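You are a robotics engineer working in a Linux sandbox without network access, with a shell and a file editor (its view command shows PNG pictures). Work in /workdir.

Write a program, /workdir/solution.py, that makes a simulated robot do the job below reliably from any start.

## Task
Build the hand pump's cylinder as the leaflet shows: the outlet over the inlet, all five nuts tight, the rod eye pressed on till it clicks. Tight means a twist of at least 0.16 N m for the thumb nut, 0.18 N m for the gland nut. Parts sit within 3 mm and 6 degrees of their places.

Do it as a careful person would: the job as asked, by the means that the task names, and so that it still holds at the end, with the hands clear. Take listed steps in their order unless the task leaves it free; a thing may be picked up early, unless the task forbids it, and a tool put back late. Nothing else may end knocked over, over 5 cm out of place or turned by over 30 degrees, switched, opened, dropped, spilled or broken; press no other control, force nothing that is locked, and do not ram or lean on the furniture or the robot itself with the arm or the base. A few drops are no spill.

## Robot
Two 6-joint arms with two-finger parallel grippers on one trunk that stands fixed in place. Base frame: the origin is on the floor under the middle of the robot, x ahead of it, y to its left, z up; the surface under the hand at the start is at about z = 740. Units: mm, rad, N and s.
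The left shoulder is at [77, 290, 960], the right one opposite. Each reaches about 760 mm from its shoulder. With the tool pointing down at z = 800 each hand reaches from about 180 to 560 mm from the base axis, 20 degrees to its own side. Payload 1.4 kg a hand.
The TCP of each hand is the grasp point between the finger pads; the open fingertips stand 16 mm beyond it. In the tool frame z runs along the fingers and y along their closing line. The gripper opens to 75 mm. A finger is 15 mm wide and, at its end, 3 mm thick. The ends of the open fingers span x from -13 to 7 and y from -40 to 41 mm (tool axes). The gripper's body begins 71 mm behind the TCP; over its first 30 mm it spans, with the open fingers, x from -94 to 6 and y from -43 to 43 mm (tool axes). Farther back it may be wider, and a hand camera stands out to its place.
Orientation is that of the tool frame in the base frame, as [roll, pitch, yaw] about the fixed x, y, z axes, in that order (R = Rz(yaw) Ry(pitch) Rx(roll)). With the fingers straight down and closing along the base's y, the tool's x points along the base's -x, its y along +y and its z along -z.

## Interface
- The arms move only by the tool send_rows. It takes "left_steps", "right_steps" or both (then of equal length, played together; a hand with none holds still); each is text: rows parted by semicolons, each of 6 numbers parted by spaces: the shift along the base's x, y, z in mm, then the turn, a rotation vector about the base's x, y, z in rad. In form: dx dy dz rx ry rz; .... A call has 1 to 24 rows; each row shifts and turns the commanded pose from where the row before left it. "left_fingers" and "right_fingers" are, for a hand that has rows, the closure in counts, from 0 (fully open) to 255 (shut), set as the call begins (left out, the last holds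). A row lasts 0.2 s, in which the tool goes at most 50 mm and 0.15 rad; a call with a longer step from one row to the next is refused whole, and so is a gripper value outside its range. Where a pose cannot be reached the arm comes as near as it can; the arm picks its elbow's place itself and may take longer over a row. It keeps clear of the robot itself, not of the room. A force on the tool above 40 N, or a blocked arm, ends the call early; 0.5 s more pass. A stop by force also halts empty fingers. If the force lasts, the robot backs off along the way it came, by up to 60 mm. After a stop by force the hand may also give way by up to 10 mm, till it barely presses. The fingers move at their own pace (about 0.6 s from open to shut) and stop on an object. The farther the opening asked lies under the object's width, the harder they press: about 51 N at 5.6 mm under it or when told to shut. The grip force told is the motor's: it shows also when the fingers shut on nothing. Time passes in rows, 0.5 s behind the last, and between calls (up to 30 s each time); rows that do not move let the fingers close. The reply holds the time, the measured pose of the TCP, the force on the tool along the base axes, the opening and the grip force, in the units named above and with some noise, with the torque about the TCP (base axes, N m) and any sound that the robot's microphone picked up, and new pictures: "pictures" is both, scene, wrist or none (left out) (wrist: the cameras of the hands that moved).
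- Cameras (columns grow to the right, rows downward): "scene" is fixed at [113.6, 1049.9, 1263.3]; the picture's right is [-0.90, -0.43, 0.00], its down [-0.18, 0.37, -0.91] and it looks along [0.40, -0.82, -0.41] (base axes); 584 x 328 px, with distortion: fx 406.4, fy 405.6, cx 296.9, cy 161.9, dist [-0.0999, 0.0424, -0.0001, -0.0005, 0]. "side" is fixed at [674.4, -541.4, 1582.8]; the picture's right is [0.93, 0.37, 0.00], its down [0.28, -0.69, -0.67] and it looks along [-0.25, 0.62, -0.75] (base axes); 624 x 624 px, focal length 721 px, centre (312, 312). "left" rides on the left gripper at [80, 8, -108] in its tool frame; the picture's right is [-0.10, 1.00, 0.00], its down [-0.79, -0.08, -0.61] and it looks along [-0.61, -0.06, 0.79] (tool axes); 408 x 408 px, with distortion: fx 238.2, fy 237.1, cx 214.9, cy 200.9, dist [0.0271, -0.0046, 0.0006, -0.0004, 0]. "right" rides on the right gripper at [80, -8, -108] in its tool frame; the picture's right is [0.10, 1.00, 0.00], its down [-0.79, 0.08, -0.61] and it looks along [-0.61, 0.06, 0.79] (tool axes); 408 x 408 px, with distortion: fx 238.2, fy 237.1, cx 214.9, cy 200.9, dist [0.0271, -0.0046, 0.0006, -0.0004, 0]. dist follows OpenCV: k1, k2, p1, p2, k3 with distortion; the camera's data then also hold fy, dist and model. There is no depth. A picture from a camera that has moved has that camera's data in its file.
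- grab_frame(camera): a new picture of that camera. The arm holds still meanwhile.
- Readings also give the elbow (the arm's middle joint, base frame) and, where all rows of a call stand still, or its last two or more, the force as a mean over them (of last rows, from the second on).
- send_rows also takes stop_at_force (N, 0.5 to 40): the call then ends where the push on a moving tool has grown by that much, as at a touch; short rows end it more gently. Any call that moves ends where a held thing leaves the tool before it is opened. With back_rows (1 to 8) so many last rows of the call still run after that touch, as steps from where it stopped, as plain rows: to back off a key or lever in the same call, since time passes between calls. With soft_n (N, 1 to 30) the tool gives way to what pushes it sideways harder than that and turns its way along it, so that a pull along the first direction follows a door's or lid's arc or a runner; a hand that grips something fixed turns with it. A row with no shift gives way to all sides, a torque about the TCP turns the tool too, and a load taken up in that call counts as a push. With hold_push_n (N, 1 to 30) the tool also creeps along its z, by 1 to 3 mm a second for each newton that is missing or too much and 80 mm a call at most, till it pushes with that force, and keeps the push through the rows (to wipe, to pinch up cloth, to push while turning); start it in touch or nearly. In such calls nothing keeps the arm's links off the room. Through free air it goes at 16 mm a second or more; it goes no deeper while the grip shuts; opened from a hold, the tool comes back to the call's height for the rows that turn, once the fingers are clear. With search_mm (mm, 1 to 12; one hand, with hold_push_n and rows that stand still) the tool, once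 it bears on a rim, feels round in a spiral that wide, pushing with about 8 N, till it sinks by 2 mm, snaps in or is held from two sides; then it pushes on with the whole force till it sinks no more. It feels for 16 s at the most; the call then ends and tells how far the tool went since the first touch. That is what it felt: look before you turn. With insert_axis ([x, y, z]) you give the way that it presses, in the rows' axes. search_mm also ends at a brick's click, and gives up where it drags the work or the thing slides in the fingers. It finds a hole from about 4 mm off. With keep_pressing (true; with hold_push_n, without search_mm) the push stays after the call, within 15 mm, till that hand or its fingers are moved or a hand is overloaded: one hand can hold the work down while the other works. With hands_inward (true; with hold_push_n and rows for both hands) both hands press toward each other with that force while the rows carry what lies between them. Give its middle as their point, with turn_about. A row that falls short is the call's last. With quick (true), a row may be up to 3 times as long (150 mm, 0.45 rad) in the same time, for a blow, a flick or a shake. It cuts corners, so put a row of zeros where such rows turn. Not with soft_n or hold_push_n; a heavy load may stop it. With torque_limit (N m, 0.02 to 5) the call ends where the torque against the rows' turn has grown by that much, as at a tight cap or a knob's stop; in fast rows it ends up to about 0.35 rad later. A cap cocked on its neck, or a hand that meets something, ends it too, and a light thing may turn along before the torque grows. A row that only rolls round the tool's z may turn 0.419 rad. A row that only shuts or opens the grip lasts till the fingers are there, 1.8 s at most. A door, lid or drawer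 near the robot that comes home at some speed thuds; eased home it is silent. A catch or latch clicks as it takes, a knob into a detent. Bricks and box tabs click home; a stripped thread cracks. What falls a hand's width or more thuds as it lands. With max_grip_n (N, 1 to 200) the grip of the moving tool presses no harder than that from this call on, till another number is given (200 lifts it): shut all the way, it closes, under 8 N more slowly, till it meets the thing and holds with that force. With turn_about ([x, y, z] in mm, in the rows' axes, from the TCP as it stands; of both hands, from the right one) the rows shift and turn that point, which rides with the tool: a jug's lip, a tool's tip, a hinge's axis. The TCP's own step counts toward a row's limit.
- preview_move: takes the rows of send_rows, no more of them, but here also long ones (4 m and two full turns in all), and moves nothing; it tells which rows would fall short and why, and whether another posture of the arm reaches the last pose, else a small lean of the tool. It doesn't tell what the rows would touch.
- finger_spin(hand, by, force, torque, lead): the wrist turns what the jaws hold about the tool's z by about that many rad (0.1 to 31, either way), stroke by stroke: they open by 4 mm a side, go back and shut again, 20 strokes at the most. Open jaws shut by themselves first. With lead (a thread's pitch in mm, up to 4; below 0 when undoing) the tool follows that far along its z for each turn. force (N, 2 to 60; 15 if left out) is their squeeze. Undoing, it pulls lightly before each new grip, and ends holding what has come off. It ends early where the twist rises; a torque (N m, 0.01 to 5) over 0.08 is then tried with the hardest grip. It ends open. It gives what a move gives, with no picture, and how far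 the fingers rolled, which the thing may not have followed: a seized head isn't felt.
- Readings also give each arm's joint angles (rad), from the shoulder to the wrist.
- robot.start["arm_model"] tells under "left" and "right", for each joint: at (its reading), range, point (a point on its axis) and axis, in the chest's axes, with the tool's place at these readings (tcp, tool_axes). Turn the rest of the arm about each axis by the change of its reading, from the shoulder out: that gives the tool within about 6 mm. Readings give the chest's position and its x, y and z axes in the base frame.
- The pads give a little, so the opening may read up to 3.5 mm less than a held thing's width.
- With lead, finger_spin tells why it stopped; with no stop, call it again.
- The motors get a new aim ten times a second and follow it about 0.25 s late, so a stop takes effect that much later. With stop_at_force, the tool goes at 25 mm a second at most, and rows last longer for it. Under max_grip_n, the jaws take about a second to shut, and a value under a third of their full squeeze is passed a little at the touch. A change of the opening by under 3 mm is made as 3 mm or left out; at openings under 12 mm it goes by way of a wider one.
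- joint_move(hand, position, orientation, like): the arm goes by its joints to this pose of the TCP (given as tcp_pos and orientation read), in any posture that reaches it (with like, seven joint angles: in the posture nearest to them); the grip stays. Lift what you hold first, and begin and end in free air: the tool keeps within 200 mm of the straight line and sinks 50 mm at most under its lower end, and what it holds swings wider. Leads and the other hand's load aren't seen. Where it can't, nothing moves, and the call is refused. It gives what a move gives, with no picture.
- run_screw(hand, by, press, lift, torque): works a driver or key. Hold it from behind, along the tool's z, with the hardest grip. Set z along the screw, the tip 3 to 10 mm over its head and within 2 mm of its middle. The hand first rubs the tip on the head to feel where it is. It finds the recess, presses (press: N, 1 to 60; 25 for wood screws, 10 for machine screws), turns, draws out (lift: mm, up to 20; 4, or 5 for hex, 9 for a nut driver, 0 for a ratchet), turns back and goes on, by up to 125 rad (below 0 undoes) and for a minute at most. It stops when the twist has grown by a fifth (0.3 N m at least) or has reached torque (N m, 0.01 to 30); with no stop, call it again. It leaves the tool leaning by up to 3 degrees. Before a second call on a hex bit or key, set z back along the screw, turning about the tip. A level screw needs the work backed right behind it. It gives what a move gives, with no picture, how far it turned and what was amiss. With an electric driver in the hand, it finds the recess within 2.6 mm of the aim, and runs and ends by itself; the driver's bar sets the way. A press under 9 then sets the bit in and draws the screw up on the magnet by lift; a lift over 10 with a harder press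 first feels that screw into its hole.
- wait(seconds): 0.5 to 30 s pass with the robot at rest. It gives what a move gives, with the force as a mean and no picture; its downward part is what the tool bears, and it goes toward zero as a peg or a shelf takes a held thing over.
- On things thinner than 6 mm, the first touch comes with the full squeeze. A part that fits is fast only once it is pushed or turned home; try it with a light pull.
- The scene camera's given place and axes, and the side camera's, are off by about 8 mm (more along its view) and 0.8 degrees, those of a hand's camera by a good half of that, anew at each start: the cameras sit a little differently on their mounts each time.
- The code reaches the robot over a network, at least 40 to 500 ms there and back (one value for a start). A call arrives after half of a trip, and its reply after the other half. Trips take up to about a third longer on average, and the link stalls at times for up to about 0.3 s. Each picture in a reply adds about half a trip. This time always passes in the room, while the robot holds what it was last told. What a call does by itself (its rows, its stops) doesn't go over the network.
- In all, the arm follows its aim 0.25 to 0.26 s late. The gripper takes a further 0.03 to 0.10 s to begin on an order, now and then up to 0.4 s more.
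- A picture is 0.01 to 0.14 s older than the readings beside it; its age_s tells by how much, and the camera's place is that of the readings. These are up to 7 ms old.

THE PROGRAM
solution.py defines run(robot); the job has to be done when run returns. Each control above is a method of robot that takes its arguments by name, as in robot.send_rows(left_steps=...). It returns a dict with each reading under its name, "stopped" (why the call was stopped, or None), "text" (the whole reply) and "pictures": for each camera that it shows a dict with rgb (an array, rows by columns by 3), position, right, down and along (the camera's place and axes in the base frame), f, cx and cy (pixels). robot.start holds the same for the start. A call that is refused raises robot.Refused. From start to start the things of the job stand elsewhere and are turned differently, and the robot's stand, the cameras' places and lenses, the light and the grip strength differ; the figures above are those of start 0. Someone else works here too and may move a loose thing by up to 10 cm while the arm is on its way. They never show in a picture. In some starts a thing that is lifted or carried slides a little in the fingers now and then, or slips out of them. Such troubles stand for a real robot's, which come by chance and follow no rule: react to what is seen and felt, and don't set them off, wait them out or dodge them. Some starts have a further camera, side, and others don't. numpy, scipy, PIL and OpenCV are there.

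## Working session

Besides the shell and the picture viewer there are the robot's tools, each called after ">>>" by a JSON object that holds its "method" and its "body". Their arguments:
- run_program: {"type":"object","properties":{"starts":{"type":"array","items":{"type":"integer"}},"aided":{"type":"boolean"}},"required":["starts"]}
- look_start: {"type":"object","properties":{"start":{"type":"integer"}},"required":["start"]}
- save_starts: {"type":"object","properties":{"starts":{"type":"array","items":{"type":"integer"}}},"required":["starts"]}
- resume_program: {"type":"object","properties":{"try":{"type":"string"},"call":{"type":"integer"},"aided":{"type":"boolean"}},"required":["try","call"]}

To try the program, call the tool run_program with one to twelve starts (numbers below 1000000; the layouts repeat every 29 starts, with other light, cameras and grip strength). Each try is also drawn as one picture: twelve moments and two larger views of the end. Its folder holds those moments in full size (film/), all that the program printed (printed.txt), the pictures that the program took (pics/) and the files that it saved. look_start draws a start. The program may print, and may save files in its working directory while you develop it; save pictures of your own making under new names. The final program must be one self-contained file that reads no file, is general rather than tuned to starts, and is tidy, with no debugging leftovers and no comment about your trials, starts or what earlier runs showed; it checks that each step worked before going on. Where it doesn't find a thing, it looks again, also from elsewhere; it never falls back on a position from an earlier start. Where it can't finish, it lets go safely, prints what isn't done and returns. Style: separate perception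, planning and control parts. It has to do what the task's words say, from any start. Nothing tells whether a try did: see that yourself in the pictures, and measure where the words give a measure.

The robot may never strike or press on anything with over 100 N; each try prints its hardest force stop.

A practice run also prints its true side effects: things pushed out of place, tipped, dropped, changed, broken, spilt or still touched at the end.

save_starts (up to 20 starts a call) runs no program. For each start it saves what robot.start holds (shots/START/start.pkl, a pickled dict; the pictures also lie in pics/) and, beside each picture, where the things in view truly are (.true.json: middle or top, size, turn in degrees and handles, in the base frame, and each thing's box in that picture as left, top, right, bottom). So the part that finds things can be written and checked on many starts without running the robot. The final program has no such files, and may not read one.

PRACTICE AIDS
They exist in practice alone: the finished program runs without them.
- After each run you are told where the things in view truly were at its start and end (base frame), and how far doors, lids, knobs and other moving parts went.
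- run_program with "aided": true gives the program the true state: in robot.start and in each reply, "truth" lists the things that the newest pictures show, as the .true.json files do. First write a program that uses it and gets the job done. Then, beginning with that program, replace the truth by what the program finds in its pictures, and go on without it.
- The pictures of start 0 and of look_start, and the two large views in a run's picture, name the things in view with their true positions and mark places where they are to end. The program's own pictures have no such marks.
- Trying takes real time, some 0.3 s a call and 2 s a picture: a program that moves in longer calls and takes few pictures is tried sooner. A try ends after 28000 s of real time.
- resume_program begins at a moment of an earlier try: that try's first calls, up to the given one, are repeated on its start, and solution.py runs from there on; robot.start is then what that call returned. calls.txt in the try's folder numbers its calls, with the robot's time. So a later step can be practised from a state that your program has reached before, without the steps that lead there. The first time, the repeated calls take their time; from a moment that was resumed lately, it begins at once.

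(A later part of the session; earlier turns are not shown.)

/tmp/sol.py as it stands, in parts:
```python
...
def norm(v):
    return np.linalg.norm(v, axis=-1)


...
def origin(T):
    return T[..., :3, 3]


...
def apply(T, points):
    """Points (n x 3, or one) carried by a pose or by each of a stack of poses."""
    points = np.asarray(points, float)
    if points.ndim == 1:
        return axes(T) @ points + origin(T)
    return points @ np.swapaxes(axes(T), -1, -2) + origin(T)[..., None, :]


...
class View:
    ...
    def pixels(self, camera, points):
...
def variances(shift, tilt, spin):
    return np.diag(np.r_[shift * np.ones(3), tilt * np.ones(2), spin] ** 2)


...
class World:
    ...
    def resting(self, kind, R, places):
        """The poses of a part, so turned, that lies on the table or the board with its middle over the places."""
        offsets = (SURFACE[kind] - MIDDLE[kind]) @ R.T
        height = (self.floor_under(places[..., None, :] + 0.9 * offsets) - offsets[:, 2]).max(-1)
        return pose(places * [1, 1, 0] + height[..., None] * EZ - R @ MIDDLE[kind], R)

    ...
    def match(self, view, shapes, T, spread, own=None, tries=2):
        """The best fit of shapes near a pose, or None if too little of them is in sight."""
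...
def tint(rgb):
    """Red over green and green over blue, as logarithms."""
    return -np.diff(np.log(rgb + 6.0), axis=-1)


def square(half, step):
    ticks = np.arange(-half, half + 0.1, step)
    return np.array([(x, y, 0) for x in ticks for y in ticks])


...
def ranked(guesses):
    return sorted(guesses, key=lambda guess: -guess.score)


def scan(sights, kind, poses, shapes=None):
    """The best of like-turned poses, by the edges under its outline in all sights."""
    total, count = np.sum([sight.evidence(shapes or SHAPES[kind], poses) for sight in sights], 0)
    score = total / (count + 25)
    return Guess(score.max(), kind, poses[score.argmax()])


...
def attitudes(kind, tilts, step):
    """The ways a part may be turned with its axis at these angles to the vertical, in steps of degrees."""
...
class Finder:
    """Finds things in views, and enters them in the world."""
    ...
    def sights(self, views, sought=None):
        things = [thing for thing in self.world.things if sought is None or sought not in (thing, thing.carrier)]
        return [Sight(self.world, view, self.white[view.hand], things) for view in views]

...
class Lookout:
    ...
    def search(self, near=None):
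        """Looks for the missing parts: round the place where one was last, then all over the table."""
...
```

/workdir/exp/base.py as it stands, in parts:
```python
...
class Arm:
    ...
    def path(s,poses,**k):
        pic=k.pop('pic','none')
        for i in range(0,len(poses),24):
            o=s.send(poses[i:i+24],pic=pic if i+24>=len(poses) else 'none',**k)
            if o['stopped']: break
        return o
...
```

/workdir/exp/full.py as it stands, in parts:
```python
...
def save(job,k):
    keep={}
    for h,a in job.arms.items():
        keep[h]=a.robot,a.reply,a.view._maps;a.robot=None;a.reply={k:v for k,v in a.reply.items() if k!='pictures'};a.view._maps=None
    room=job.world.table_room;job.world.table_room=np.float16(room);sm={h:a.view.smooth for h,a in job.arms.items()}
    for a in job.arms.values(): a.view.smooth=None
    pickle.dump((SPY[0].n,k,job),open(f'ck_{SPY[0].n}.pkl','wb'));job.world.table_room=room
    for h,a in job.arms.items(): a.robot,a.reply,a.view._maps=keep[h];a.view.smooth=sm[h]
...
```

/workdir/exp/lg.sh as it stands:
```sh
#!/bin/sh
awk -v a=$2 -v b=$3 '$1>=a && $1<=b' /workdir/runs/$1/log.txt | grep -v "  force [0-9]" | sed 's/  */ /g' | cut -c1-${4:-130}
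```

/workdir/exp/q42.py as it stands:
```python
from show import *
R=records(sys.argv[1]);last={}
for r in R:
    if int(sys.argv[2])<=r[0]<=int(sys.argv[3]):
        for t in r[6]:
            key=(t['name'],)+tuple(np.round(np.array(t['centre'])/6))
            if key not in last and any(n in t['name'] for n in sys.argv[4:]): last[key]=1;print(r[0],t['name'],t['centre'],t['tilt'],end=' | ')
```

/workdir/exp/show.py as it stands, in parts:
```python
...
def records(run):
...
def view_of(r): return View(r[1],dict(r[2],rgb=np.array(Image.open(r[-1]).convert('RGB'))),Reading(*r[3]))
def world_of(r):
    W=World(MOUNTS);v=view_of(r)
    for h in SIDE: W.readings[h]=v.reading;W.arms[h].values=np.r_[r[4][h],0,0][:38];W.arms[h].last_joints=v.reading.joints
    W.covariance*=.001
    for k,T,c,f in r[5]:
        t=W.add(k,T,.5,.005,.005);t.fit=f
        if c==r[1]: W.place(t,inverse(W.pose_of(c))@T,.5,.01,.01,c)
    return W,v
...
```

```bash
cd /workdir && sed -n 215,533p src/c_estimate.py
```

```text
    def offsets(self, q, slack):
        v = self.values
        return (v[self.OFFSET] + v[self.LOCAL] + v[self.BACKLASH] * slack
                + v[self.SAG] * gravity_torque(self.hand, q))

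    def stretch_shifts(self, q):
        shifts = np.broadcast_arrays(self.values[:3] * [1, 1, 0], about(EZ, -SIDE[self.hand] * q[..., 0]) @ EX)
        return np.clip((1.15 - q[..., 2, None, None]) / 0.7, 0, 1) * np.stack(shifts, -1)

    def tool(self, q, slack=0.0):
        """The tool's true pose at these readings."""
        T = self.base() @ forward(self.hand, q + self.offsets(q, slack))
        return shifted(T, self.stretch_shifts(q) @ self.values[self.STRETCH])

    def joints(self, T):
        """The readings at which the tool truly has this pose, with the backlash at its middle."""
        T = inverse(self.base()) @ T
        shift = self.stretch_shifts(joints_for(self.hand, T)) @ self.values[self.STRETCH]
        q = joints_for(self.hand, shifted(T, -shift))
        return q - self.offsets(q - self.values[self.OFFSET], 0.0)

    def nearest_joints(self, T, guess):
        """The readings within the limits that bring the tool nearest to a pose, its place first."""
        low, high = np.maximum(JOINT_LOW + 0.005, [-9, -9, 0.45, -9, -9, -9]), JOINT_HIGH - 0.005
        return least_squares(lambda q: motion_between(self.tool(q), T) * [1, 1, 1, 40, 40, 40],
                             np.clip(guess, low + 1e-4, high - 1e-4), bounds=(low, high), max_nfev=20).x

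    def tool_gradient(self, reading):
        """How the tool's true pose changes with the values."""
        q = reading.joints
        J = jacobian(self.hand, q + self.offsets(q, reading.slack))
        return np.hstack([lever(origin(forward(self.hand, q)) - arm_base(self.hand)), J, J, J * reading.slack,
                          J * gravity_torque(self.hand, q), np.zeros((6, 6)),
                          np.r_[self.stretch_shifts(q), np.zeros((3, 2))]])


class Thing:
    """A part with its pose in the frame of its carrier: a hand's name, another thing, or None."""

    def __init__(self, kind, slots):
        self.kind, self.slots, self.shapes, self.surface = kind, slots, SHAPES[kind], SURFACE[kind]
        self.carrier, self.local = None, pose()
        self.guided = False  # it is held, but runs in another part
        self.score, self.misses = 1.0, 0  # how sure its finding was; in how many views in a row it was not there


class World:
    """A Kalman filter over both arms' errors and the poses of all things."""

    ARM_SLOTS, MOST_THINGS = len(Calibration.MEAN), 20

    def __init__(self, mounts):
        self.arms = {hand: Calibration(hand, slice(i * self.ARM_SLOTS, (i + 1) * self.ARM_SLOTS), mounts[hand])
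                     for i, hand in enumerate(SIDE)}
        self.things, self.readings = [], {}
        self.fixtures = []  # solids in the base frame that must not be touched
        self.table_room = np.zeros(GRID.shape[:2])  # each cell's distance from the table's edge
        self.pegs = []  # the places of the seals' rests on the board
        self.shunned = np.zeros((0, 3))  # points on which no part is to be put
        self.covariance = np.zeros((2 * self.ARM_SLOTS + 6 * self.MOST_THINGS,) * 2)
        for arm in self.arms.values():
            self.forget(arm.slots, np.diag(arm.SIGMA ** 2))

    def anchor(self):
        """In the posture that the arms begin in, their errors all but cancel at the fingertips."""
        information = np.diag(np.array([3.0, 5.0, 1.8]) ** -2)
        for hand in self.arms:
            tip = origin(self.pose_of(hand))
            read = origin(forward(hand, self.readings[hand].joints))
            self.correct(self.gradient(hand, tip)[:3], information, information @ (read - tip))

    def forget(self, slots, covariance):
        self.covariance[slots, :] = self.covariance[:, slots] = 0
        self.covariance[slots, slots] = covariance

    def add(self, kind, T, shift, tilt, spin=0.0):
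        used = {thing.slots.start for thing in self.things}
        start = next(s for s in range(2 * self.ARM_SLOTS, len(self.covariance), 6) if s not in used)
        self.things.append(Thing(kind, slice(start, start + 6)))
        self.place(self.things[-1], T, shift, tilt, spin)
        return self.things[-1]

    def remove(self, thing):
        self.things.remove(thing)

    @staticmethod
    def play(thing, shift, tilt, spin):
        """A spread of a thing's pose, along and about its carrier's axes; in a hand it turns about the pads."""
        G = lever((origin(thing.local) - PADS) * (thing.carrier in SIDE))
        return G @ variances(shift, tilt, spin) @ G.T

    def place(self, thing, T, shift, tilt, spin=0.0, carrier=None):
        thing.carrier, thing.local, thing.misses = carrier, T, 0
        self.forget(thing.slots, self.play(thing, shift, tilt, spin))

    def loosen(self, thing, shift, tilt=0.0, spin=0.0):
        self.covariance[thing.slots, thing.slots] += self.play(thing, shift, tilt, spin)

    def every(self, kind):
        return [thing for thing in self.things if thing.kind == kind]

    def the(self, kind):
        return self.every(kind)[0]

    def held_by(self, hand):
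        return [thing for thing in self.things if thing.carrier == hand]

    def loose(self):
        """The parts that lie about and are still to be built in."""
        return [thing for thing in self.held_by(None) if thing.kind not in ("board", "foot")]

    def missing(self):
        return [kind for kind in dict.fromkeys(PARTS) if len(self.every(kind)) < PARTS.count(kind)]

    def middle_of(self, thing):
        return apply(self.pose_of(thing), MIDDLE[thing.kind])

    def off_board(self, points):
        """How far points lie outside the board's outline; negative inside."""
        board = self.the("board").local
        return (abs(((points - origin(board)) @ axes(board))[..., :2]) - [115, 95]).max(-1)

    def room_at(self, points):
        return self.table_room[cell_of(points)]

    def shows(self, view, point):
        """Whether a point lies well within a view, with neither the hand nor a thing before it."""
        camera, into = self.camera_of(view), inverse(self.arms[view.hand].tool(*view.reading[:2]))
        hidden = FingerPair(view.reading.width).hides(apply(into, point[None]), apply(into, origin(camera)), 10.0)[0]
        return view.inside(view.pixels(camera, point), 35) and not hidden and not self.screened(point, origin(camera))

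    def screened(self, point, eye):
        """Whether something that is not at a point hides it from an eye."""
        start = point + 30 * unit(eye - point)
        for thing in self.things:
            into = inverse(self.pose_of(thing))
            if any(shape.hides(apply(into, start[None]), apply(into, eye), 4.0)[0] for shape in thing.shapes):
                return True
        return False

    def floor_under(self, points):
        return TABLE + BOARD_TOP * (self.off_board(points) < 0)

    def resting(self, kind, R, places):
        """The poses of a part, so turned, that lies on the table or the board with its middle over the places."""
        offsets = (SURFACE[kind] - MIDDLE[kind]) @ R.T
        height = (self.floor_under(places[..., None, :] + 0.9 * offsets) - offsets[:, 2]).max(-1)
        return pose(places * [1, 1, 0] + height[..., None] * EZ - R @ MIDDLE[kind], R)

    def note(self, hand, reading):
        """Takes a new reading; what was learnt of an arm's local error fades as it moves on."""
        arm, self.readings[hand] = self.arms[hand], reading
        keep = np.exp(-0.05 - norm(reading.joints - arm.last_joints) / 0.8)
        local = np.arange(arm.slots.start, arm.slots.stop)[arm.PASSING]
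        arm.last_joints = reading.joints
        arm.values[arm.PASSING] *= keep
        self.covariance[local, :] *= keep
        self.covariance[:, local] *= keep
        self.covariance[local, local] += (1 - keep ** 2) * arm.SIGMA[arm.PASSING] ** 2

    def pose_of(self, body):
        """The pose of a thing, of a hand's tool, or of the base (None)."""
        if isinstance(body, Thing):
            return self.pose_of(body.carrier) @ body.local
        return pose() if body is None else self.arms[body].tool(*self.readings[body][:2])

    def camera_of(self, view):
        arm = self.arms[view.hand]
        return arm.tool(*view.reading[:2]) @ arm.mount()

    def gradient(self, body, pivot):
        """How a body moves about the pivot with the filter's state."""
        G = np.zeros((6, len(self.covariance)))
        if isinstance(body, Thing):
            G = self.gradient(body.carrier, pivot)
            into_base = np.kron(np.eye(2), axes(self.pose_of(body.carrier)))
            G[:, body.slots] += lever(pivot - origin(self.pose_of(body))) @ into_base
        elif body is not None:
            arm = self.arms[body]
            G[:, arm.slots] = lever(pivot - origin(self.pose_of(body))) @ arm.tool_gradient(self.readings[body])
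        return G

    def gradient_in_view(self, view, body, pivot):
        """The same, as the view's camera sees it."""
        arm, G = self.arms[view.hand], self.gradient(body, pivot) - self.gradient(view.hand, pivot)
        into_base = np.kron(np.eye(2), axes(self.pose_of(view.hand)))
        G[:, arm.slots][:, arm.MOUNT] -= lever(pivot - origin(self.camera_of(view))) @ into_base
        return G

    def outline(self, view, shapes, T, own=None, spacing=3.5):
        """The outline of shapes at a pose, without what the fingers or other things hide."""
        camera, tool = self.camera_of(view), self.arms[view.hand].tool(*view.reading[:2])
        points, directions = bare_outline(view, camera, shapes, T, spacing)
        shown = view.inside(view.pixels(camera, points))
        points, directions = points[shown], directions[shown]
        screens = [(thing.shapes, self.pose_of(thing), 0.8 if thing.carrier == view.hand else -0.8)
                   for thing in self.things if thing is not own]
        screens.append(([FingerPair(view.reading.width)], tool, 0.3 if own in self.held_by(view.hand) else 1.5))
        for screen, frame, grow in screens if own != view.hand else screens[:-1]:
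            into = inverse(frame)
            for shape in screen if len(points) else ():
                shown = ~shape.hides(apply(into, points), apply(into, origin(camera)), grow)
                points, directions = points[shown], directions[shown]
        return Outline(points, directions)

    def match(self, view, shapes, T, spread, own=None, tries=2):
        """The best fit of shapes near a pose, or None if too little of them is in sight."""
        camera, outline = self.camera_of(view), self.outline(view, shapes, T, own)
        if len(outline.points) < 10:
            return None
        fits = []
        for motion in coarse_motions(view, camera, outline, origin(T), spread, tries):
            if norm(motion[:3]) + 50 * norm(motion[3:]) > 3:
                there = self.outline(view, shapes, nudged(T, motion), own)
                outline = moved(there, origin(T) + motion[:3], -motion)
            if len(outline.points) >= 10:
                fits.append(refined(view, camera, outline, origin(T), spread, motion))
        return max(fits, key=lambda fit: fit.quality - 0.006 * fit.surprise, default=None)

    def correct(self, G, information, pull):
        """The filter's update for a measurement of G times the state's error."""
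        cross = self.covariance @ G.T
        gain = cross @ np.linalg.inv(np.eye(len(G)) + information @ G @ cross)
        self.covariance -= gain @ information @ cross.T
        self.covariance = (self.covariance + self.covariance.T) / 2
        change = gain @ pull
        for arm in self.arms.values():
            arm.values += change[arm.slots]
        for thing in self.things:
            thing.local = nudged(thing.local, change[thing.slots])

    def spread(self, view, body):
        """How a body in a view moves with the filter's state, and how finely any picture can place it."""
        size = np.ptp(body.surface, axis=0).max() / 2 if isinstance(body, Thing) else 200.0
        pivot = origin(self.pose_of(body))
        sight = pivot - origin(self.camera_of(view))
        pixel = norm(sight) / view.focal[0]
        blur = np.diag([(0.1 + 0.15 * pixel) ** 2] * 3 + [(0.002 + 0.3 * pixel / size) ** 2] * 3)
        blur[:3, :3] += np.outer(sight, sight) * (0.3 * pixel / size) ** 2
        return self.gradient_in_view(view, body, pivot), blur

    def measure(self, view, body):
        """Fits a thing (or the hand's own fingers) in a view, and learns from a good fit."""
        shapes, kind = (body.shapes, body.kind) if isinstance(body, Thing) else ([FingerPair(view.reading.width)], None)
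        G, blur = self.spread(view, body)
        fit = self.match(view, shapes, self.pose_of(body), G @ self.covariance @ G.T + blur, body)
        if is_good(fit, kind):
            damping = np.linalg.inv(np.eye(6) + fit.information @ blur)
            self.correct(G, damping @ fit.information, damping @ fit.pull)
        return fit

    def slippage(self, thing):
        """How far a held part may have slid; the size of a small one, often squashed, tells nothing of its depth."""
        if thing.kind == "barrel seal":  # it is held by its wall, and swings
            return self.play(thing, [2.5, 0.6, 2.5], [0.11, 0.1], 0.07)
        sight = np.r_[unit(origin(thing.local) - origin(self.arms[thing.carrier].mount())), 0, 0, 0]
        across = np.eye(6) - 0.8 * (thing.kind not in LARGE) * np.outer(sight, sight)
        return across @ self.play(thing, [2.5, 0.3, 2.5], [0.01, 0.1], 0.01) @ across

    def follow(self, view, thing, play, slides=(0,), least=0):
        """Seeks a thing more widely, also down its axis; if it fits clearly better elsewhere, it has got there."""
        T, carrier = self.pose_of(thing), self.pose_of(thing.carrier)
        G, blur = self.spread(view, thing)
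        spread, into_base = G @ self.covariance @ G.T + blur, np.kron(np.eye(2), axes(carrier))
        near = self.match(view, thing.shapes, T, spread, thing)
        if near is None or near.count <= least or (near.quality > 0.72 and near.surprise < 12):
            return
        best, better = max(near.quality + 0.12 - 0.003 * near.surprise, 0.68 * (len(slides) > 1)), None
        for start in (T @ pose(-slide * EZ) for slide in slides):
            wide = self.match(view, thing.shapes, start, spread + into_base @ play @ into_base.T, thing, 4)
            if is_good(wide, thing.kind) and wide.count > 0.65 * near.count and wide.quality - 1.5 / wide.count > best:
                best, better = wide.quality - 1.5 / wide.count, nudged(start, wide.motion)
        if better is not None:
            log("   moved", thing.kind, motion_between(T, better), near.quality, near.surprise, best)
            thing.local = inverse(carrier) @ better
            self.covariance[thing.slots, thing.slots] += play / 4

    def choose(self, view, thing, poses, shift, tilt):
        """Sets a thing to the best fit near any of these poses on its carrier, if one is good."""
        carrier, before = self.pose_of(thing.carrier), thing.local
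        self.place(thing, before, shift, tilt, carrier=thing.carrier)
        G, blur = self.spread(view, thing)
        fits = [(self.match(view, thing.shapes, carrier @ T, G @ self.covariance @ G.T + blur, thing, 1), T)
                for T in poses]
        fits = [(fit, T) for fit, T in fits if is_good(fit, thing.kind)]
        if fits:
            fit, T = max(fits, key=lambda pair: pair[0].quality - 0.004 * pair[0].surprise)
            thing.local = inverse(carrier) @ nudged(carrier @ T, fit.motion)
            log("   chose", fit.quality, fit.surprise, origin(thing.local), np.degrees(tilt_of(thing.local)), thing.local[:2, 2])

    def reverse(self, view, thing):
        """Turns a loose thing end for end if a view shows it better so; gives whether it did."""
        G, blur = self.spread(view, thing)
        spread = G @ self.covariance @ G.T + blur + variances(0.8, 0.02, 0.02)
        poses = thing.local, end_for_end(thing.kind, thing.local)
        fits = [self.match(view, thing.shapes, T, spread, thing) for T in poses]
        better = all(fits) and fits[1].quality > fits[0].quality + 0.04
        thing.local = poses[int(better)]
        return better

    def observe(self, view):
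        """Learns from all things in a view, the large and near ones first; gives their fits."""
        self.note(view.hand, view.reading)
        if not self.held_by(view.hand):
            self.measure(view, view.hand)
        camera, fits = self.camera_of(view), {}
        distance = {thing: norm(self.middle_of(thing) - origin(camera))
                    for thing in self.things if thing.kind != "lump"}
        for thing in sorted(distance, key=lambda thing: distance[thing] / np.ptp(thing.surface, axis=0).max()):
            if thing.carrier == view.hand and not thing.guided:
                self.follow(view, thing, self.slippage(thing), range(0, 25, 8) if thing.kind == "piston" else (0,))
            elif thing.kind == "foot" and distance[thing] < 350:
                self.follow(view, thing, variances([3, 3, 0], 0, 0.06), least=100)
            if distance[thing] < 200 + 6 * np.ptp(thing.surface, axis=0).max():
                fit = fits[thing] = self.measure(view, thing)
                if fit and fit.count > 25:
                    thing.misses = thing.misses + 1 if fit.quality < 0.15 else 0
        return fits
```

```bash
cd /workdir/exp && export OMP_NUM_THREADS=1 && ./lg.sh 043_start35 586 680 110 | grep -v miss | head -32; python q42.py 043_start35 586 700 "clear barrel"; echo; ./lg.sh 043_start39 499 580 110 | grep -v miss | head -24;  python q42.py 043_start39 499 700 "clear barrel"; echo;  ./lg.sh 043_start30 775 1000 130 | grep -v "miss\|width\|held\|hover" | head -50
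```

```text
 586 ===== barrel
 586 move barrel left [ 3.9 30. 0.14] from [629.96 258.17 739.47] 0 to None
 587 hover barrel ((0.47), (1.3), 180)
 591 width 52.5
 592 held ((0.51), (0.3), 208) [ 0.04 0.46 -0.17 -0. 0. 0. ] 52.5
 594 DROP barrel [528.48 320.38 921.86] 120.88
 595 [595] heard: thud
 596 !! the barrel DROPPED.
 600 large barrel 0.03 [454. 292. 740.]
 603 fallen barrel 0.19 [221.89 401.7 766.7 ] [(0.03976730386723078)]
 605 fallen barrel 0.09 [315.97 262.33 766.7 ] [(0.06370566543657974)]
 607 fallen barrel 0.08 [321.97 241.33 766.7 ] [(0.04143667016622123)]
 631 large barrel 0.08 [322. -76. 740.]
 634 fallen barrel 0.15 [324.97 244.33 766.7 ] [(0.06507160379460314)]
 637 fallen barrel 0.1 [ 376. -372.5 766.7] [(0.024796641794511177)]
 639 fallen barrel 0.09 [473.46 -68.88 778.7 ] [(-0.011661900850467484)]
 639 !! the barrel was not found.
 663 large barrel 0.08 [ 350. -314. 740.]
 666 fallen barrel 0.23 [318.97 244.33 766.7 ] [(0.08260840010196607)]
 668 fallen barrel 0.12 [468.72 690.99 766.7 ] [(0.10351113913520402)]
 671 fallen barrel 0.1 [ 430. -369.5 766.7] [(0.07324850154448981)]
 671 !! the barrel was not found.
586 clear barrel [629.0, 257.0, 797.0] 0 | 592 clear barrel [624.0, 257.0, 822.0] 1 | 597 clear barrel [374.0, 263.0, 767.0] 90 | 
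 499 ===== barrel
 499 move barrel left [ 3.81 30. 0.15] from [574.66 64.01 739.98] 0 to None
 500 hover barrel ((0.4), (0.2), 187)
 504 width 52.7
 505 held ((0.45), (0.1), 215) [-0.01 -0.06 -0.18 0. 0. -0. ] 52.7
 507 DROP barrel [465.88 101.77 933.42] 135.75
 508 [508] heard: thud
 509 !! the barrel DROPPED.
 513 large barrel 0.04 [328. -70. 740.]
 515 fallen barrel 0.1 [502.9 126.02 766.7 ] [(0.07709394972971663)]
 518 fallen barrel 0.1 [ 400.28 -161.01 766.7 ] [(0.024173304455517283)]
 518 fallen barrel 0.06 [ 274.02 -143.1 766.7 ] []
 542 large barrel 0.06 [412. 116. 740.]
 545 fallen barrel 0.16 [353.33 200.97 766.7 ] [(0.0394872403691459)]
 547 fallen barrel 0.16 [502.9 126.02 766.7 ] [(0.07700593390317007)]
 549 fallen barrel 0.14 [514. 341.5 766.7] [(0.0355036739613868)]
 549 !! the barrel was not found.
 573 large barrel 0.11 [320. 216. 740.]
 576 move barrel left [ 2.98 20. 0.15] from [315.23 215.27 739.97] 0 to None
 577 hover barrel ((0.09), (1.5), 184)
 577 !! the barrel is not where it was.
499 clear barrel [575.0, 63.0, 797.0] 0 | 505 clear barrel [569.0, 65.0, 823.0] 2 | 510 clear barrel [550.0, 159.0, 767.0] 90 | 
 775 ===== thumb nut
 775 move thumb nut left [ 4.6 45. 0.51] from [501.18 312.32 739.84] 0 to [550. 216. 740.]
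 782 DROP thumb nut [516.42 269.46 814.5 ] 66.68
 784 !! the thumb nut DROPPED.
 791 spot [608. 178. 752.] [('thumb nut', (0.69), 179)]
 791 move thumb nut left [ 21.75 -135. 1.41] from [608.72 182.25 754.06] 179 to [586. 408. 754.]
 799 put [-1.34 -0.56 0.24 -0. 0. 0. ]
 801 move thumb nut left [ 21.23 -135. 0.68] from [584.49 407.98 754. ] 179 to [586. 408. 754.]
 812 put [-0.51 -0.8 0.62 0. 0. -0. ]
 814 move thumb nut left [ 21.43 -135. 0.68] from [585.45 406.76 754. ] 179 to [586. 408. 754.]
 822 put [-1.84 -0.67 0.37 0. 0.01 -0. ]
 824 move thumb nut left [ 21.29 -135. 0.68] from [584.02 407.39 754. ] 179 to [586. 408. 754.]
 832 put [-1.14 -1. 0.57 -0.01 0.01 -0. ]
 834 move thumb nut left [ 21.38 -135. 0.68] from [584.88 406.17 754. ] 179 to [586. 408. 754.]
 842 put [ 0.03 -0.34 0.97 0. -0. -0. ]
 844 move thumb nut left [ 21.38 -135. 0.68] from [585.83 407.87 754. ] 179 to [586. 408. 754.]
 852 put [-1.84 0.15 0.39 -0. 0.01 0. ]
 854 move thumb nut left [ 21.44 -135. 0.69] from [584.11 407.97 754. ] 179 to [586. 408. 754.]
 862 put [-1.1 0.66 0.66 0. 0. 0. ]
 864 move thumb nut left [ 21.32 -135. 0.69] from [584.51 409.92 754. ] 179 to [586. 408. 754.]
 872 put [-2.3 -0.42 0.57 -0. 0.01 0. ]
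 874 !! not brought.
 874 move thumb nut left [ 21.49 -135. 0.68] from [583.46 406.89 753.99] 179 to [586. 408. 754.]
 882 put [-0.53 -0.49 0.2 0. 0. 0. ]
 884 move thumb nut left [ 21.44 -135. 0.68] from [585.17 408.75 754. ] 179 to [586. 408. 754.]
 892 put [ 0.04 -0.43 1.05 0. -0. -0. ]
 894 move thumb nut left [ 21.51 -135. 0.68] from [585.89 407.5 754. ] 179 to [586. 408. 754.]
 908 put [-0.72 -2.23 0.62 -0. 0. 0. ]
 910 move thumb nut left [ 21.56 -135. 0.68] from [584.71 406.24 753.98] 179 to [586. 408. 754.]
 918 put [ 1.35 -1.42 0.86 0. 0. -0.01]
 920 move thumb nut left [ 21.41 -135. 0.68] from [587.47 407.29 754. ] 179 to [586. 408. 754.]
 928 put [ 0.01 -1.08 1.05 -0. -0. -0.01]
 930 move thumb nut left [ 21.64 -135. 0.68] from [585.91 406.15 754. ] 179 to [586. 408. 754.]
 938 put [-2.12 -0.71 0.41 -0.01 0. -0. ]
 940 move thumb nut left [ 21.54 -135. 0.68] from [584.45 406.39 754.03] 179 to [586. 408. 754.]
 948 put [ 0.39 -1.06 0.01 -0.01 0. -0. ]
 950 move thumb nut left [ 21.52 -135. 0.68] from [586.58 406.85 754.02] 179 to [586. 408. 754.]
 958 put [-1.65 -1.07 0.64 -0. 0. 0. ]
 960 !! not brought.
 960 move thumb nut left [ 21.58 -135. 0.68] from [584.45 406.67 754.01] 179 to [586. 408. 754.]
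 968 put [-1.18 -1.94 0.61 -0. 0. -0.01]
 970 move thumb nut left [ 21.81 -135. 0.68] from [584.39 405.92 753.99] 179 to [586. 408. 754.]
 981 put [-0.76 -0.29 0.58 -0. 0. -0. ]
 983 move thumb nut left [ 21.69 -135. 0.68] from [585.5 407.79 754.01] 179 to [586. 408. 754.]
 991 put [-0.31 -2.41 0.66 0. 0. -0.01]
 993 move thumb nut left [ 21.71 -135. 0.68] from [586.08 405.39 754.03] 179 to [586. 408. 754.]
```

```bash
cd /workdir/exp && export OMP_NUM_THREADS=1 && cat q38.py; cat show.py; python show.py 043_start35 665 666 634 && cp ../v/a.png ../v/b.png && python show.py 043_start39 514 515 547 && python -c "
from PIL import Image
a,b=Image.open('../v/b.png'),Image.open('../v/a.png');c=Image.new('RGB',(a.width,a.height+b.height));c.paste(a,(0,0));c.paste(b,(0,a.height));c.save('../v/a.png')"
```

```text
from q37 import *
for c in CASES:
    job,V,T=case(*c);m=apply(T,MIDDLE['barrel']);t0=time.time();G=job.finder.guess_fallen(V,'barrel',m+[-100,50,0] if len(V)<6 else None)
    print(c[2],m.round(),[(round(float(g.score),2),apply(g.pose,MIDDLE['barrel'])[:2].round().tolist()) for g in G[:5]],int(time.time()-t0))
"""show.py run call[:kind[:half]] ... : overlays of logged views"""
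from lib import *
import lib
lib.log=lambda *a:None
def records(run):
    d=glob.glob(f'/workdir/runs/{run}*')[0] if not os.path.isdir(f'/workdir/runs/{run}') else f'/workdir/runs/{run}';R=[];f=open(d+'/views.pkl','rb')
    while True:
        try: R.append(pickle.load(f))
        except Exception: break
    out=[]
    for h in SIDE:
        P=sorted(glob.glob(d+f'/pics/*_{h}.png'),key=lambda p:int(os.path.basename(p).split('_')[0]));Q=[r for r in R if r[1]==h]
        out+=[r+(p,) for r,p in zip(Q[::-1],P[::-1])]
    return sorted(out,key=lambda r:r[0])
def view_of(r): return View(r[1],dict(r[2],rgb=np.array(Image.open(r[-1]).convert('RGB'))),Reading(*r[3]))
def world_of(r):
    W=World(MOUNTS);v=view_of(r)
    for h in SIDE: W.readings[h]=v.reading;W.arms[h].values=np.r_[r[4][h],0,0][:38];W.arms[h].last_joints=v.reading.joints
    W.covariance*=.001
    for k,T,c,f in r[5]:
        t=W.add(k,T,.5,.005,.005);t.fit=f
        if c==r[1]: W.place(t,inverse(W.pose_of(c))@T,.5,.01,.01,c)
    return W,v
if __name__=='__main__':
    R=records(sys.argv[1]);ims=[]
    for a in sys.argv[2:]:
        raw=a.endswith('r') and a[-2] in ':0123456789';a=(a[:-1] if raw else a).split(':');r=min(R,key=lambda r:abs(r[0]-int(a[0])));W,v=world_of(r)
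        if len(a)>1 and a[1] and not W.every(a[1].replace('_',' ')): W,v=world_of(r[:5]+(next(x for x in R if x[0]>r[0] and a[1].replace('_',' ') in [t[0] for t in x[5]])[5],)+r[6:])
        if len(a)>1 and a[1]:
            half=int(a[2]) if len(a)>2 and a[2] else 50;k=max(1,200//half);cam=W.camera_of(v)
            th=min(W.every(a[1].replace('_',' ')),key=lambda t:norm(W.middle_of(t)-origin(W.pose_of(v.hand))));u=np.clip(v.pixels(cam,W.middle_of(th)).astype(int),half,408-half)
            if raw: W.things=[]
            im=overlay(W,v,k,fingers=not raw)[(u[1]-half)*k:(u[1]+half)*k,(u[0]-half)*k:(u[0]+half)*k].copy()
        else:
            if raw: W.things=[]
            im=overlay(W,v,1,fingers=not raw)
        cv2.putText(im,str(r[0]),(3,14),0,.5,(255,255,0));ims.append(im)
    sheet(ims,min(4,len(ims)))
```

View /workdir/v/a.png

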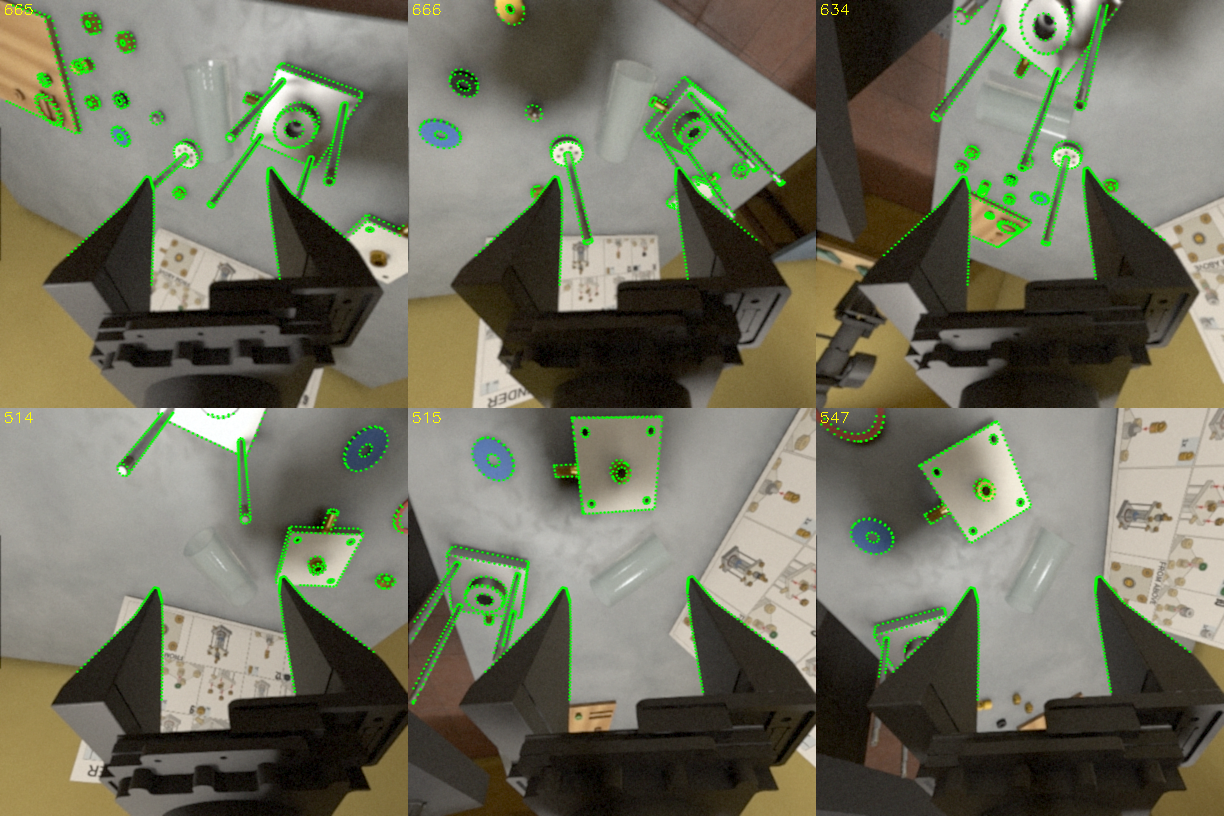

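```bash
cd /workdir/exp && export OMP_NUM_THREADS=1 && grep -n "def is_good" -A8 ../src/c_estimate.py; cat q37.py | head -20; cat lib.py | head -40; cat full.py
```

```text
186:def is_good(fit, kind):
187-    """Whether a fit shows its part; the clear barrel and the shiny ball have faint outlines."""
188-    least = {"barrel": 0.17, "ball": 0.3, None: 0.55}.get(kind, 0.38)
189-    return fit is not None and fit.surprise < 25 and fit.quality > least
190-
191-
192-class Calibration:
193-    """How an arm truly stands, given what its motors read."""
194-
from full import *
from show import records,view_of
lib.log=lambda *a:None
CASES=[('041_start27',218,(226,230),(576,118,74)),('041_start27',218,(233,255),(576,118,74)),('041_start27',218,(258,281),(576,118,74)),('041_start26',None,(448,451),(380,544,None))]
def case(run,ck,ab,tr):
    cks=sorted(glob.glob(f'../runs/{run}/ck_*.pkl'),key=lambda p:int(p.split('_')[-1][:-4]))
    n,k,job=load(cks[-1]);W=job.world;W.remove(W.the('barrel'));R=[r for r in records(run) if ab[0]<=r[0]<=ab[1]]
    for h in SIDE: W.arms[h].values=R[-1][4][h].copy()
    t=[t for r in R for k,P,t in true_things(r[6]) if k=='barrel'][0]
    T=W.resting('barrel',about(EZ,np.radians(t['yaw']+90))@about(EY,np.pi/2),np.array(t['centre']))
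    return job,[view_of(r) for r in R],T
if __name__=='__main__':
  for c in CASES:
    job,V,T=case(*c);W=job.world;F=job.finder;S=F.sights(V);m=apply(T,MIDDLE['barrel']);N=nearest_sights(S,m,4)
    best=ranked(scan(N,'barrel',W.resting('barrel',R,m+square(8,2))) for R in attitudes('barrel',(90,),3))[0];T=best.pose
    print(c[2],'true',best.score.round(2),apply(T,MIDDLE['barrel']),T[:2,2],discoloured(N,best).round(2),[(int(s.distance_to(m)),scan([s],'barrel',shifted(T,square(6,1))).score.round(2).item(),(W.match(s.view,SHAPES['barrel'],T,variances(2,.01,.03)) or Fit(*[0]*6)).quality.__round__(2).__float__(),round(s.view.grain,3)) for s in N])
import sys,pickle,glob,time,json,os
for _f in sorted(glob.glob('/workdir/src/*.py')): exec(compile(open(_f).read(),_f,'exec'))
from PIL import Image
np.set_printoptions(precision=2,suppress=True,linewidth=170)
NAME={'valve ball':'ball','barrel seal':'barrel seal','clear barrel':'barrel','pump piston':'piston','valve disc':'disc','cylinder head':'head','gland seal':'gland seal','rubber buffer':'buffer','thumb nut':'thumb nut','gland nut':'gland nut','rod eye':'eye','cylinder foot':'foot','parts board':'board'}
def true_things(truth):
    out=[]
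    for t in truth:
        k=NAME.get(t['name'])
        if not k: continue
        T=pose([*t['centre'][:2],t['foot_top_z'][0]],about(EZ,np.radians(t['yaw'])))
        if k=='board': T[2,3]=740
        if k in('foot','head'): T=T@pose([-12.5,0,0])
        if not any(o[0]==k and norm(origin(o[1])-origin(T))<.1 for o in out): out.append((k,T,t))
    return out
def shot_truth(s): return true_things([t for f in glob.glob(f'/workdir/shots/{s}/pics/*.true.json') for t in json.load(open(f))['things']])
def sheet(ims,cols,name='/workdir/v/a.png'):
    h=max(i.shape[0] for i in ims);w=max(i.shape[1] for i in ims);W=np.zeros((h*((len(ims)+cols-1)//cols),w*cols,3),np.uint8)
    for i,im in enumerate(ims): W[(i//cols)*h:(i//cols)*h+im.shape[0],(i%cols)*w:(i%cols)*w+im.shape[1]]=im
    Image.fromarray(W).save(name)
def overlay(W,v,k=2,gamma=.7,fingers=True):
    im=cv2.resize((255*(v.rgb/255.)**gamma).astype(np.uint8),None,fx=k,fy=k,interpolation=cv2.INTER_CUBIC);cam=W.camera_of(v)
    for t in W.things+[v.hand]*fingers:
        o=W.outline(v,t.shapes if t!=v.hand else [FingerPair(v.reading.width)],W.pose_of(t),t)
        for u in v.pixels(cam,o.points): cv2.circle(im,tuple((((u+.5)*k-.5)*16).astype(int)),10,(0,255,0),-1,cv2.LINE_AA,4)
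    return im
def read_pose(o,h): return pose(o[h+'_tcp_pos'],Rotation.from_euler('xyz',o[h+'_orientation']).as_matrix())
def yaw_of(T): return np.arctan2(T[...,1,0],T[...,0,0])
"""runs the builder with logging and checkpoints; RESUME=(path) to go on from one"""
from lib import *
import lib,traceback,resource
cv2.setNumThreads(1)
class Spy:
    def __init__(s,robot): s.r=robot;s.start=robot.start;s.n=0;s.Refused=robot.Refused;s.truth=[];s.clock=0;s.pics=0;s.t0=time.time()
    def __getattr__(s,name):
        f=getattr(s.r,name)
        def call(**k):
            o=f(**k);s.n+=1;s.clock=o.get('clock',s.clock);s.pics+=len(o.get('pictures') or {})
            if o.get('truth'): s.truth=true_things(o['truth'])
            extra=[l for l in o['text'].split('\n') if l and not l.startswith(('left_','right_','chest','clock','stops so','left joints allow','right joints allow','truth'))]
            if extra: lib.log(f'[{s.n}]',' | '.join(extra)[:200])
            if time.time()-s.t0>8600: raise KeyboardInterrupt
            return o
        return call
SPY=[None];LOG=[None]
def log(*a):
    t=' '.join(str(np.round(x,2) if isinstance(x,(float,np.ndarray,np.floating)) else x) for x in a).replace('np.float64','').replace('np.float32','')
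    LOG[0].write(f'{SPY[0].n:4d} {t}\n');LOG[0].flush()
BAD=[0,5]
def say(*a):
    log('!!',*a);print(f'[{SPY[0].n}]',*a);BAD[0]+=1
    if BAD[0]==BAD[1]: raise SystemExit
import fcntl,ctypes,contextlib
LIBC=ctypes.CDLL('libc.so.6')
@contextlib.contextmanager
def slot(n=4):
    while True:
        for i in range(n):
            f=open(f'/tmp/slot{i}','w')
            try: fcntl.flock(f,fcntl.LOCK_EX|fcntl.LOCK_NB)
            except OSError: f.close();continue
            try: yield
            finally: LIBC.malloc_trim(0);f.close()
            return
        import select;select.select([],[],[],2)
lib.log=log;lib.print=say
def save(job,k):
    keep={}
    for h,a in job.arms.items():
        keep[h]=a.robot,a.reply,a.view._maps;a.robot=None;a.reply={k:v for k,v in a.reply.items() if k!='pictures'};a.view._maps=None
    room=job.world.table_room;job.world.table_room=np.float16(room);sm={h:a.view.smooth for h,a in job.arms.items()}
    for a in job.arms.values(): a.view.smooth=None
    pickle.dump((SPY[0].n,k,job),open(f'ck_{SPY[0].n}.pkl','wb'));job.world.table_room=room
    for h,a in job.arms.items(): a.robot,a.reply,a.view._maps=keep[h];a.view.smooth=sm[h]
def load(path):
    n,k,job=pickle.load(open(path,'rb'));job.world.table_room=np.float64(job.world.table_room)
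    for a in job.arms.values(): a.view.smooth=cv2.GaussianBlur(a.view.rgb.astype(np.float32),(0,0),.6)
    for t in job.world.things: t.shapes,t.surface=SHAPES[t.kind],SURFACE[t.kind];t.__dict__.setdefault('guided',False)
    W=job.world
    if len(W.arms['left'].values)==37:
        C=W.covariance
        for at in (74,37): C=np.insert(np.insert(C,at,0,0),at,0,1);C[at,at]=64
        W.covariance=C;adrift=set()
        for i,(h,a) in enumerate(W.arms.items()): a.values=np.r_[a.values,0];a.slots=slice(38*i,38*i+38);job.arms[h].adrift=adrift
        for t in W.things: t.slots=slice(t.slots.start+2,t.slots.stop+2)
    job.__dict__.setdefault("fitting",None)
    if not hasattr(W,'shunned'): W.shunned=np.vstack([np.zeros((0,3))]+W.pegs);W.pegs=[p.mean(0) for p in W.pegs]
    return n,k,job
_take=Arm.take
def take(self,reply):
    _take(self,reply)
    if self.hand in (reply.get('pictures') or {}):
        W=self.world;p={k:v for k,v in reply['pictures'][self.hand].items() if k!='rgb'}
        pickle.dump((SPY[0].n,self.hand,p,tuple(self.view.reading),{h:a.values.copy() for h,a in W.arms.items()},[(t.kind,W.pose_of(t),t.carrier if isinstance(t.carrier,str) else None,self.fits.get(t) and self.fits[t][3:]) for t in W.things],[t for _,_,t in SPY[0].truth]),open('views.pkl','ab'))
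Arm.take=take
def truly(job,kind,p):
    T=[(norm(origin(P)[:2]-p[:2]),t) for k,P,t in SPY[0].truth if k==kind]
    if not T: return ''
    t=min(T,key=lambda x:x[0])[1];return f"z{t['foot_top_z'][0]-740:.0f}"+(f" tilt{t['tilt']}" if t['tilt']>1 and kind!='ball' else '')
def go(robot,resume=None,last=99,hook=None,hang=0):
    if hang and int(robot.start['left_tcp_pos'][0]*10)%hang==0:
        _at=Fitting.pose_at;print('hang');d=about(EZ,robot.start['left_tcp_pos'][1]*7)@EX*3
        Fitting.pose_at=lambda s,z:shifted(_at(s,z),d*(s.thing.kind=='barrel seal' and z>80))
    spy=SPY[0]=Spy(robot);LOG[0]=open('log.txt','w');out=[];t0=time.time()
    try:
        if resume:
            spy.n,k,job=load(resume)
            for a in job.arms.values(): a.robot=spy
            a=job.arms['left'];a.take({k:v for k,v in robot.start.items() if k!='pictures'});a.hold_here()
        else:
            job=Builder(spy);k=0
            with slot(): job.survey()
            out.append(f'survey@{spy.n} missing {job.world.missing()}')
            for t in job.world.things: log('have',t.kind,job.world.middle_of(t),int(np.degrees(tilt_of(t.local))),t.score)
            save(job,0)
        if hook: return hook(job)
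        steps=job.steps()
        while k<min(last,len(steps)):
            verb,f,a=steps[k];log('=====',k,verb,a,spy.clock);BAD[0]=0;job.attempt(f,*a);k+=1;save(job,k);LIBC.malloc_trim(0);th=job.fitted.get((a+(None,))[:2]) or job.fitted['head',None]
            out.append(f"{verb[0] if verb!='fit' else a[0].replace('thumb ','').replace('barrel seal','seal').replace('gland ','g')}@{spy.n} {truly(job,th.kind,origin(job.world.pose_of(th)))}".strip())
        job.withdraw();out.append('END')
    except Mishap as e: say('Stopped',e);job.withdraw()
    except (SystemExit,KeyboardInterrupt): pass
    except BaseException: log(traceback.format_exc());print(traceback.format_exc()[-700:])
    finally: print(', '.join(out),f't={spy.clock} pics={spy.pics} real={time.time()-t0:.0f} cpu={time.process_time():.0f} mem={resource.getrusage(0).ru_maxrss//1000}')
```

```bash
cd /workdir/exp && export OMP_NUM_THREADS=1 && cat > q45.py <<'E'
from show import *
import re
def greenness(sight,T):
    m=np.zeros(sight.free.shape,np.uint8)
    cv2.fillConvexPoly(m,cv2.convexHull(sight.view.pixels(sight.camera,apply(T,SURFACE['barrel'])).astype(np.int32)),1)
    d=ndimage.distance_transform_edt(1-m);a=(m>0)&sight.on_table;b=(d>3)&(d<12)&sight.on_table
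    if min(a.sum(),b.sum())<50: return np.zeros(2)
    t=tint(cv2.GaussianBlur(sight.colours,(0,0),1.5));return np.median(t[a],0)-np.median(t[b],0)
for run in sorted(glob.glob('../runs/04[123]_*')):
    L=[l for l in open(run+'/log.txt') if 'fallen barrel' in l]
    if not L: continue
    R=records(os.path.basename(run))
    for l in L[:9]:
        n=int(l.split()[0]);o=np.array(re.search(r'\[(.*?)\]',l).group(1).split(),float);rr=[r for r in R if r[0]<=n][-2:]
        if '[]' in l: continue
        W,v=world_of(rr[1]);V=[view_of(r) for r in rr];W.table_room+=100;F=Finder(W)
        tr=[t for r in R if n-60<r[0]<=n for t in r[6] if t['name']=='clear barrel'][-1];true=norm((o-tr['centre'])[:2])<66
        S=F.sights(V);c=np.array(tr['centre']) if true else o
        g=ranked(scan(S,'barrel',W.resting('barrel',A,c+(square(9,3) if true else square(6,3)+A[:,2]*57.5))) for A in attitudes('barrel',(90,),5))[0]
        q=[W.match(v,SHAPES['barrel'],g.pose,variances(3,.01,.04)) for v in V]
        print(run[-11:],n,true,round(g.score,3),[(greenness(s,g.pose)*1000).round().astype(int).tolist() for s in S],[f and round(float(f.quality),2) for f in q],[int(norm(origin(s.camera)-c)) for s in S])
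E
time python q45.py
```

```text
043_start31 359 False 0.049 [[-141, -219], [-3, -11]] [0.16, 0.24] [317, 284]
043_start35 365 False 0.066 [[-5, -10], [0, 1]] [0.21, 0.0] [454, 421]
043_start35 368 False 0.051 [[-3, -5], [7, 1]] [0.13, 0.14] [420, 455]
043_start35 371 False 0.035 [[0, -6], [1, -7]] [0.09, 0.14] [453, 421]
043_start35 603 False 0.083 [[10, 9], [-5, -7]] [0.05, 0.25] [324, 324]
043_start35 605 True 0.152 [[-37, 18], [-26, 25]] [0.15, 0.27] [342, 322]
043_start35 607 True 0.109 [[-28, 24], [-37, 19]] [0.22, 0.16] [330, 331]
043_start35 634 True 0.062 [[-35, 20], [-37, 18]] [0.16, 0.2] [355, 331]
043_start35 637 False 0.033 [[-1, -9], [-1, -4]] [0.08, 0.1] [317, 285]
043_start35 639 False 0.096 [[-1, -4], [-4, -10]] [0.2, 0.15] [286, 320]
043_start37 163 True 0.167 [[-24, 19], [-26, 19]] [0.42, 0.52] [340, 338]
043_start38 484 True 0.21 [[-24, 24], [-34, 23]] [0.61, 0.58] [332, 336]
043_start39 515 True 0.079 [[-35, 20], [-42, 19]] [0.19, 0.18] [352, 354]
043_start39 518 False 0.037 [[2, -1], [1, 1]] [0.16, 0.17] [384, 323]
043_start39 545 False 0.051 [[2, 1], [-1, -1]] [0.22, 0.1] [359, 329]
043_start39 547 True 0.082 [[-32, 21], [-40, 19]] [0.17, 0.16] [326, 352]
043_start39 549 False 0.043 [[-1, -4], [0, -2]] [0.14, 0.12] [335, 325]
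043_start39 583 False 0.09 [[-14, -24], [-2, -3]] [0.25, 0.22] [294, 360]
043_start39 585 False 0.048 [[-5, -19], [0, -1]] [0.1, 0.08] [362, 363]
043_start47 366 False 0.1 [[220, 272], [12, 1]] [0.3, 0.35] [308, 288]
043_start47 368 False 0.05 [[-7, -12], [19, 9]] [0.1, 0.25] [306, 329]
043_start47 396 False 0.031 [[-3, -6], [-1, 0]] [0.18, 0.0] [432, 396]
043_start47 399 False 0.037 [[-5, -5], [9, 8]] [0.17, 0.19] [393, 434]
043_start47 401 False 0.021 [[-8, -2], [-7, -4]] [0.11, 0.12] [430, 398]
043_start47 428 False 0.045 [[1, 1], [17, 30]] [0.03, 0.22] [459, 455]
real	0m9.736s
user	0m8.782s
sys	0m0.646s
```

```bash
cd /workdir/exp && export OMP_NUM_THREADS=1 && ./lg.sh 043_start41 255 320 120 | head -22; python q42.py 043_start41 255 400 "gland seal"; echo; ./lg.sh 043_start37 290 420 120 | grep -v "miss" | head -36;  python q42.py 043_start37 200 700 "barrel seal" board; python show.py 043_start41 256:gland_seal:50 275:gland_seal:50 && cp ../v/a.png ../v/b.png && python show.py 043_start37 362:barrel_seal:100 225:barrel_seal:100 && python -c "
from PIL import Image
a,b=Image.open('../v/b.png'),Image.open('../v/a.png');c=Image.new('RGB',(a.width+b.width,a.height));c.paste(a,(0,0));c.paste(b,(a.width,0));c.save('../v/a.png')"
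```

```text
 255 ===== gland seal
 255 move gland seal left [ 3.02 20. 0.43] from [489.53 -1.88 760.17] 0 to None
 256 hover gland seal ((0.41), (5.8), 55)
 258 miss [-0.29 -0.02 0.87] 0
 259 width 20.5
 260 held ((0.38), (2.4), 61) [-0.35 0.36 -0.26 0. 0. -0. ] 20.5
 262 DROP gland seal [495.41 55.73 967.42] 222.05
 264 !! the gland seal DROPPED.
 270 spot [514. 6. 752.] [('gland seal', (0.74), 1)]
 270 move gland seal left [ 4.63 20. 2.04] from [515.51 7.91 752.18] 0 to None
 271 hover gland seal ((0.89), (9.2), 52)
 273 miss [-4.25 0.71 5.91] 0
 276 miss [ 2.2 -0.29 8.53] 0
 279 surprise [ -4. 21. 11. -31. -5. -5.] [-2.1, -0.5, 7.4]
 279 miss [-0.84 -0.1 7.11] 0
 282 surprise [ -2. 16. 26. -36. -14. 0.] [-0.8, 0.9, 8.9]
 282 miss [2.49 0.24 8.49] 0
 285 surprise [ -3. 21. 10. -31. -9. -10.] [-0.2, 1.1, 6.4]
 285 miss [-2.36 0.05 6.62] 0
 288 surprise [ -4. 21. 14. -36. -12. 1.] [-2.4, 0.4, 5.8]
 288 miss [-0.16 -0.05 7.59] 0
 291 surprise [ -2. 17. 23. -39. -9. -4.] [-0.2, 0.0, 8.8]
255 gland seal [489.0, -5.0, 763.0] 36 | 260 gland seal [485.0, -3.0, 783.0] 62 | 265 gland seal [516.0, 9.0, 754.0] 180 | 
 290 ===== head
 290 gone barrel seal
 297 spot [488. -52. 752.] [('barrel seal', (0.87), 9)]
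 297 move head left [ 3.39 -10. 0.33] from [363.36 435.28 739.6 ] 0 to None
 299 hover head ((0.8), (1.0), 272)
 302 width 20.2
 303 held ((0.81), (1.1), 303) [ 0.04 0.01 0.09 0. 0.01 -0.01] 20.2
 305 DROP head [363.78 391.69 818.5 ] 58.76
 307 !! the head DROPPED.
 307 gone eye
 314 large head 0.06 [464. -36. 752.]
 339 large head 0.52 [396. 416. 740.]
 347 spot [194. 758. 752.] [('gland nut', (0.2), 79), ('gland nut', (0.14), 90)]
 350 spot [370. 20. 752.] [('eye', (0.78), 105)]
 350 move head left [ 3.17 20. 0.67] from [397.37 416.52 740.01] 0 to None
 352 hover head ((0.87), (1.0), 286)
 355 width 19.7
 356 held ((0.83), (0.1), 304) [ 0.06 -0.03 0.1 0. 0. 0. ] 19.7
 359 put [-3.58 -1.65 -0.19 -0. 0.01 -0. ]
 361 ===== barrel seal
 361 move barrel seal left [ 6.02 30. 0.66] from [483.25 -63.44 755.51] 0 to None
 362 hover barrel seal ((0.49), (8.6), 179)
 388 surprise [ -2. 27. -5. -17. -6. -2.] [-3.4, 3.1, 7.9]
 392 !! the barrel seal cannot be reached as it seemed.
 399 spot [492. -52. 752.] [('barrel seal', (0.64), 6)]
 399 move barrel seal left [ 5.94 30. 0.58] from [482.52 -64.86 756.9 ] 0 to None
 401 hover barrel seal ((0.47), (5.6), 183)
201 barrel seal [515.0, -46.0, 762.0] 0 | 
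```

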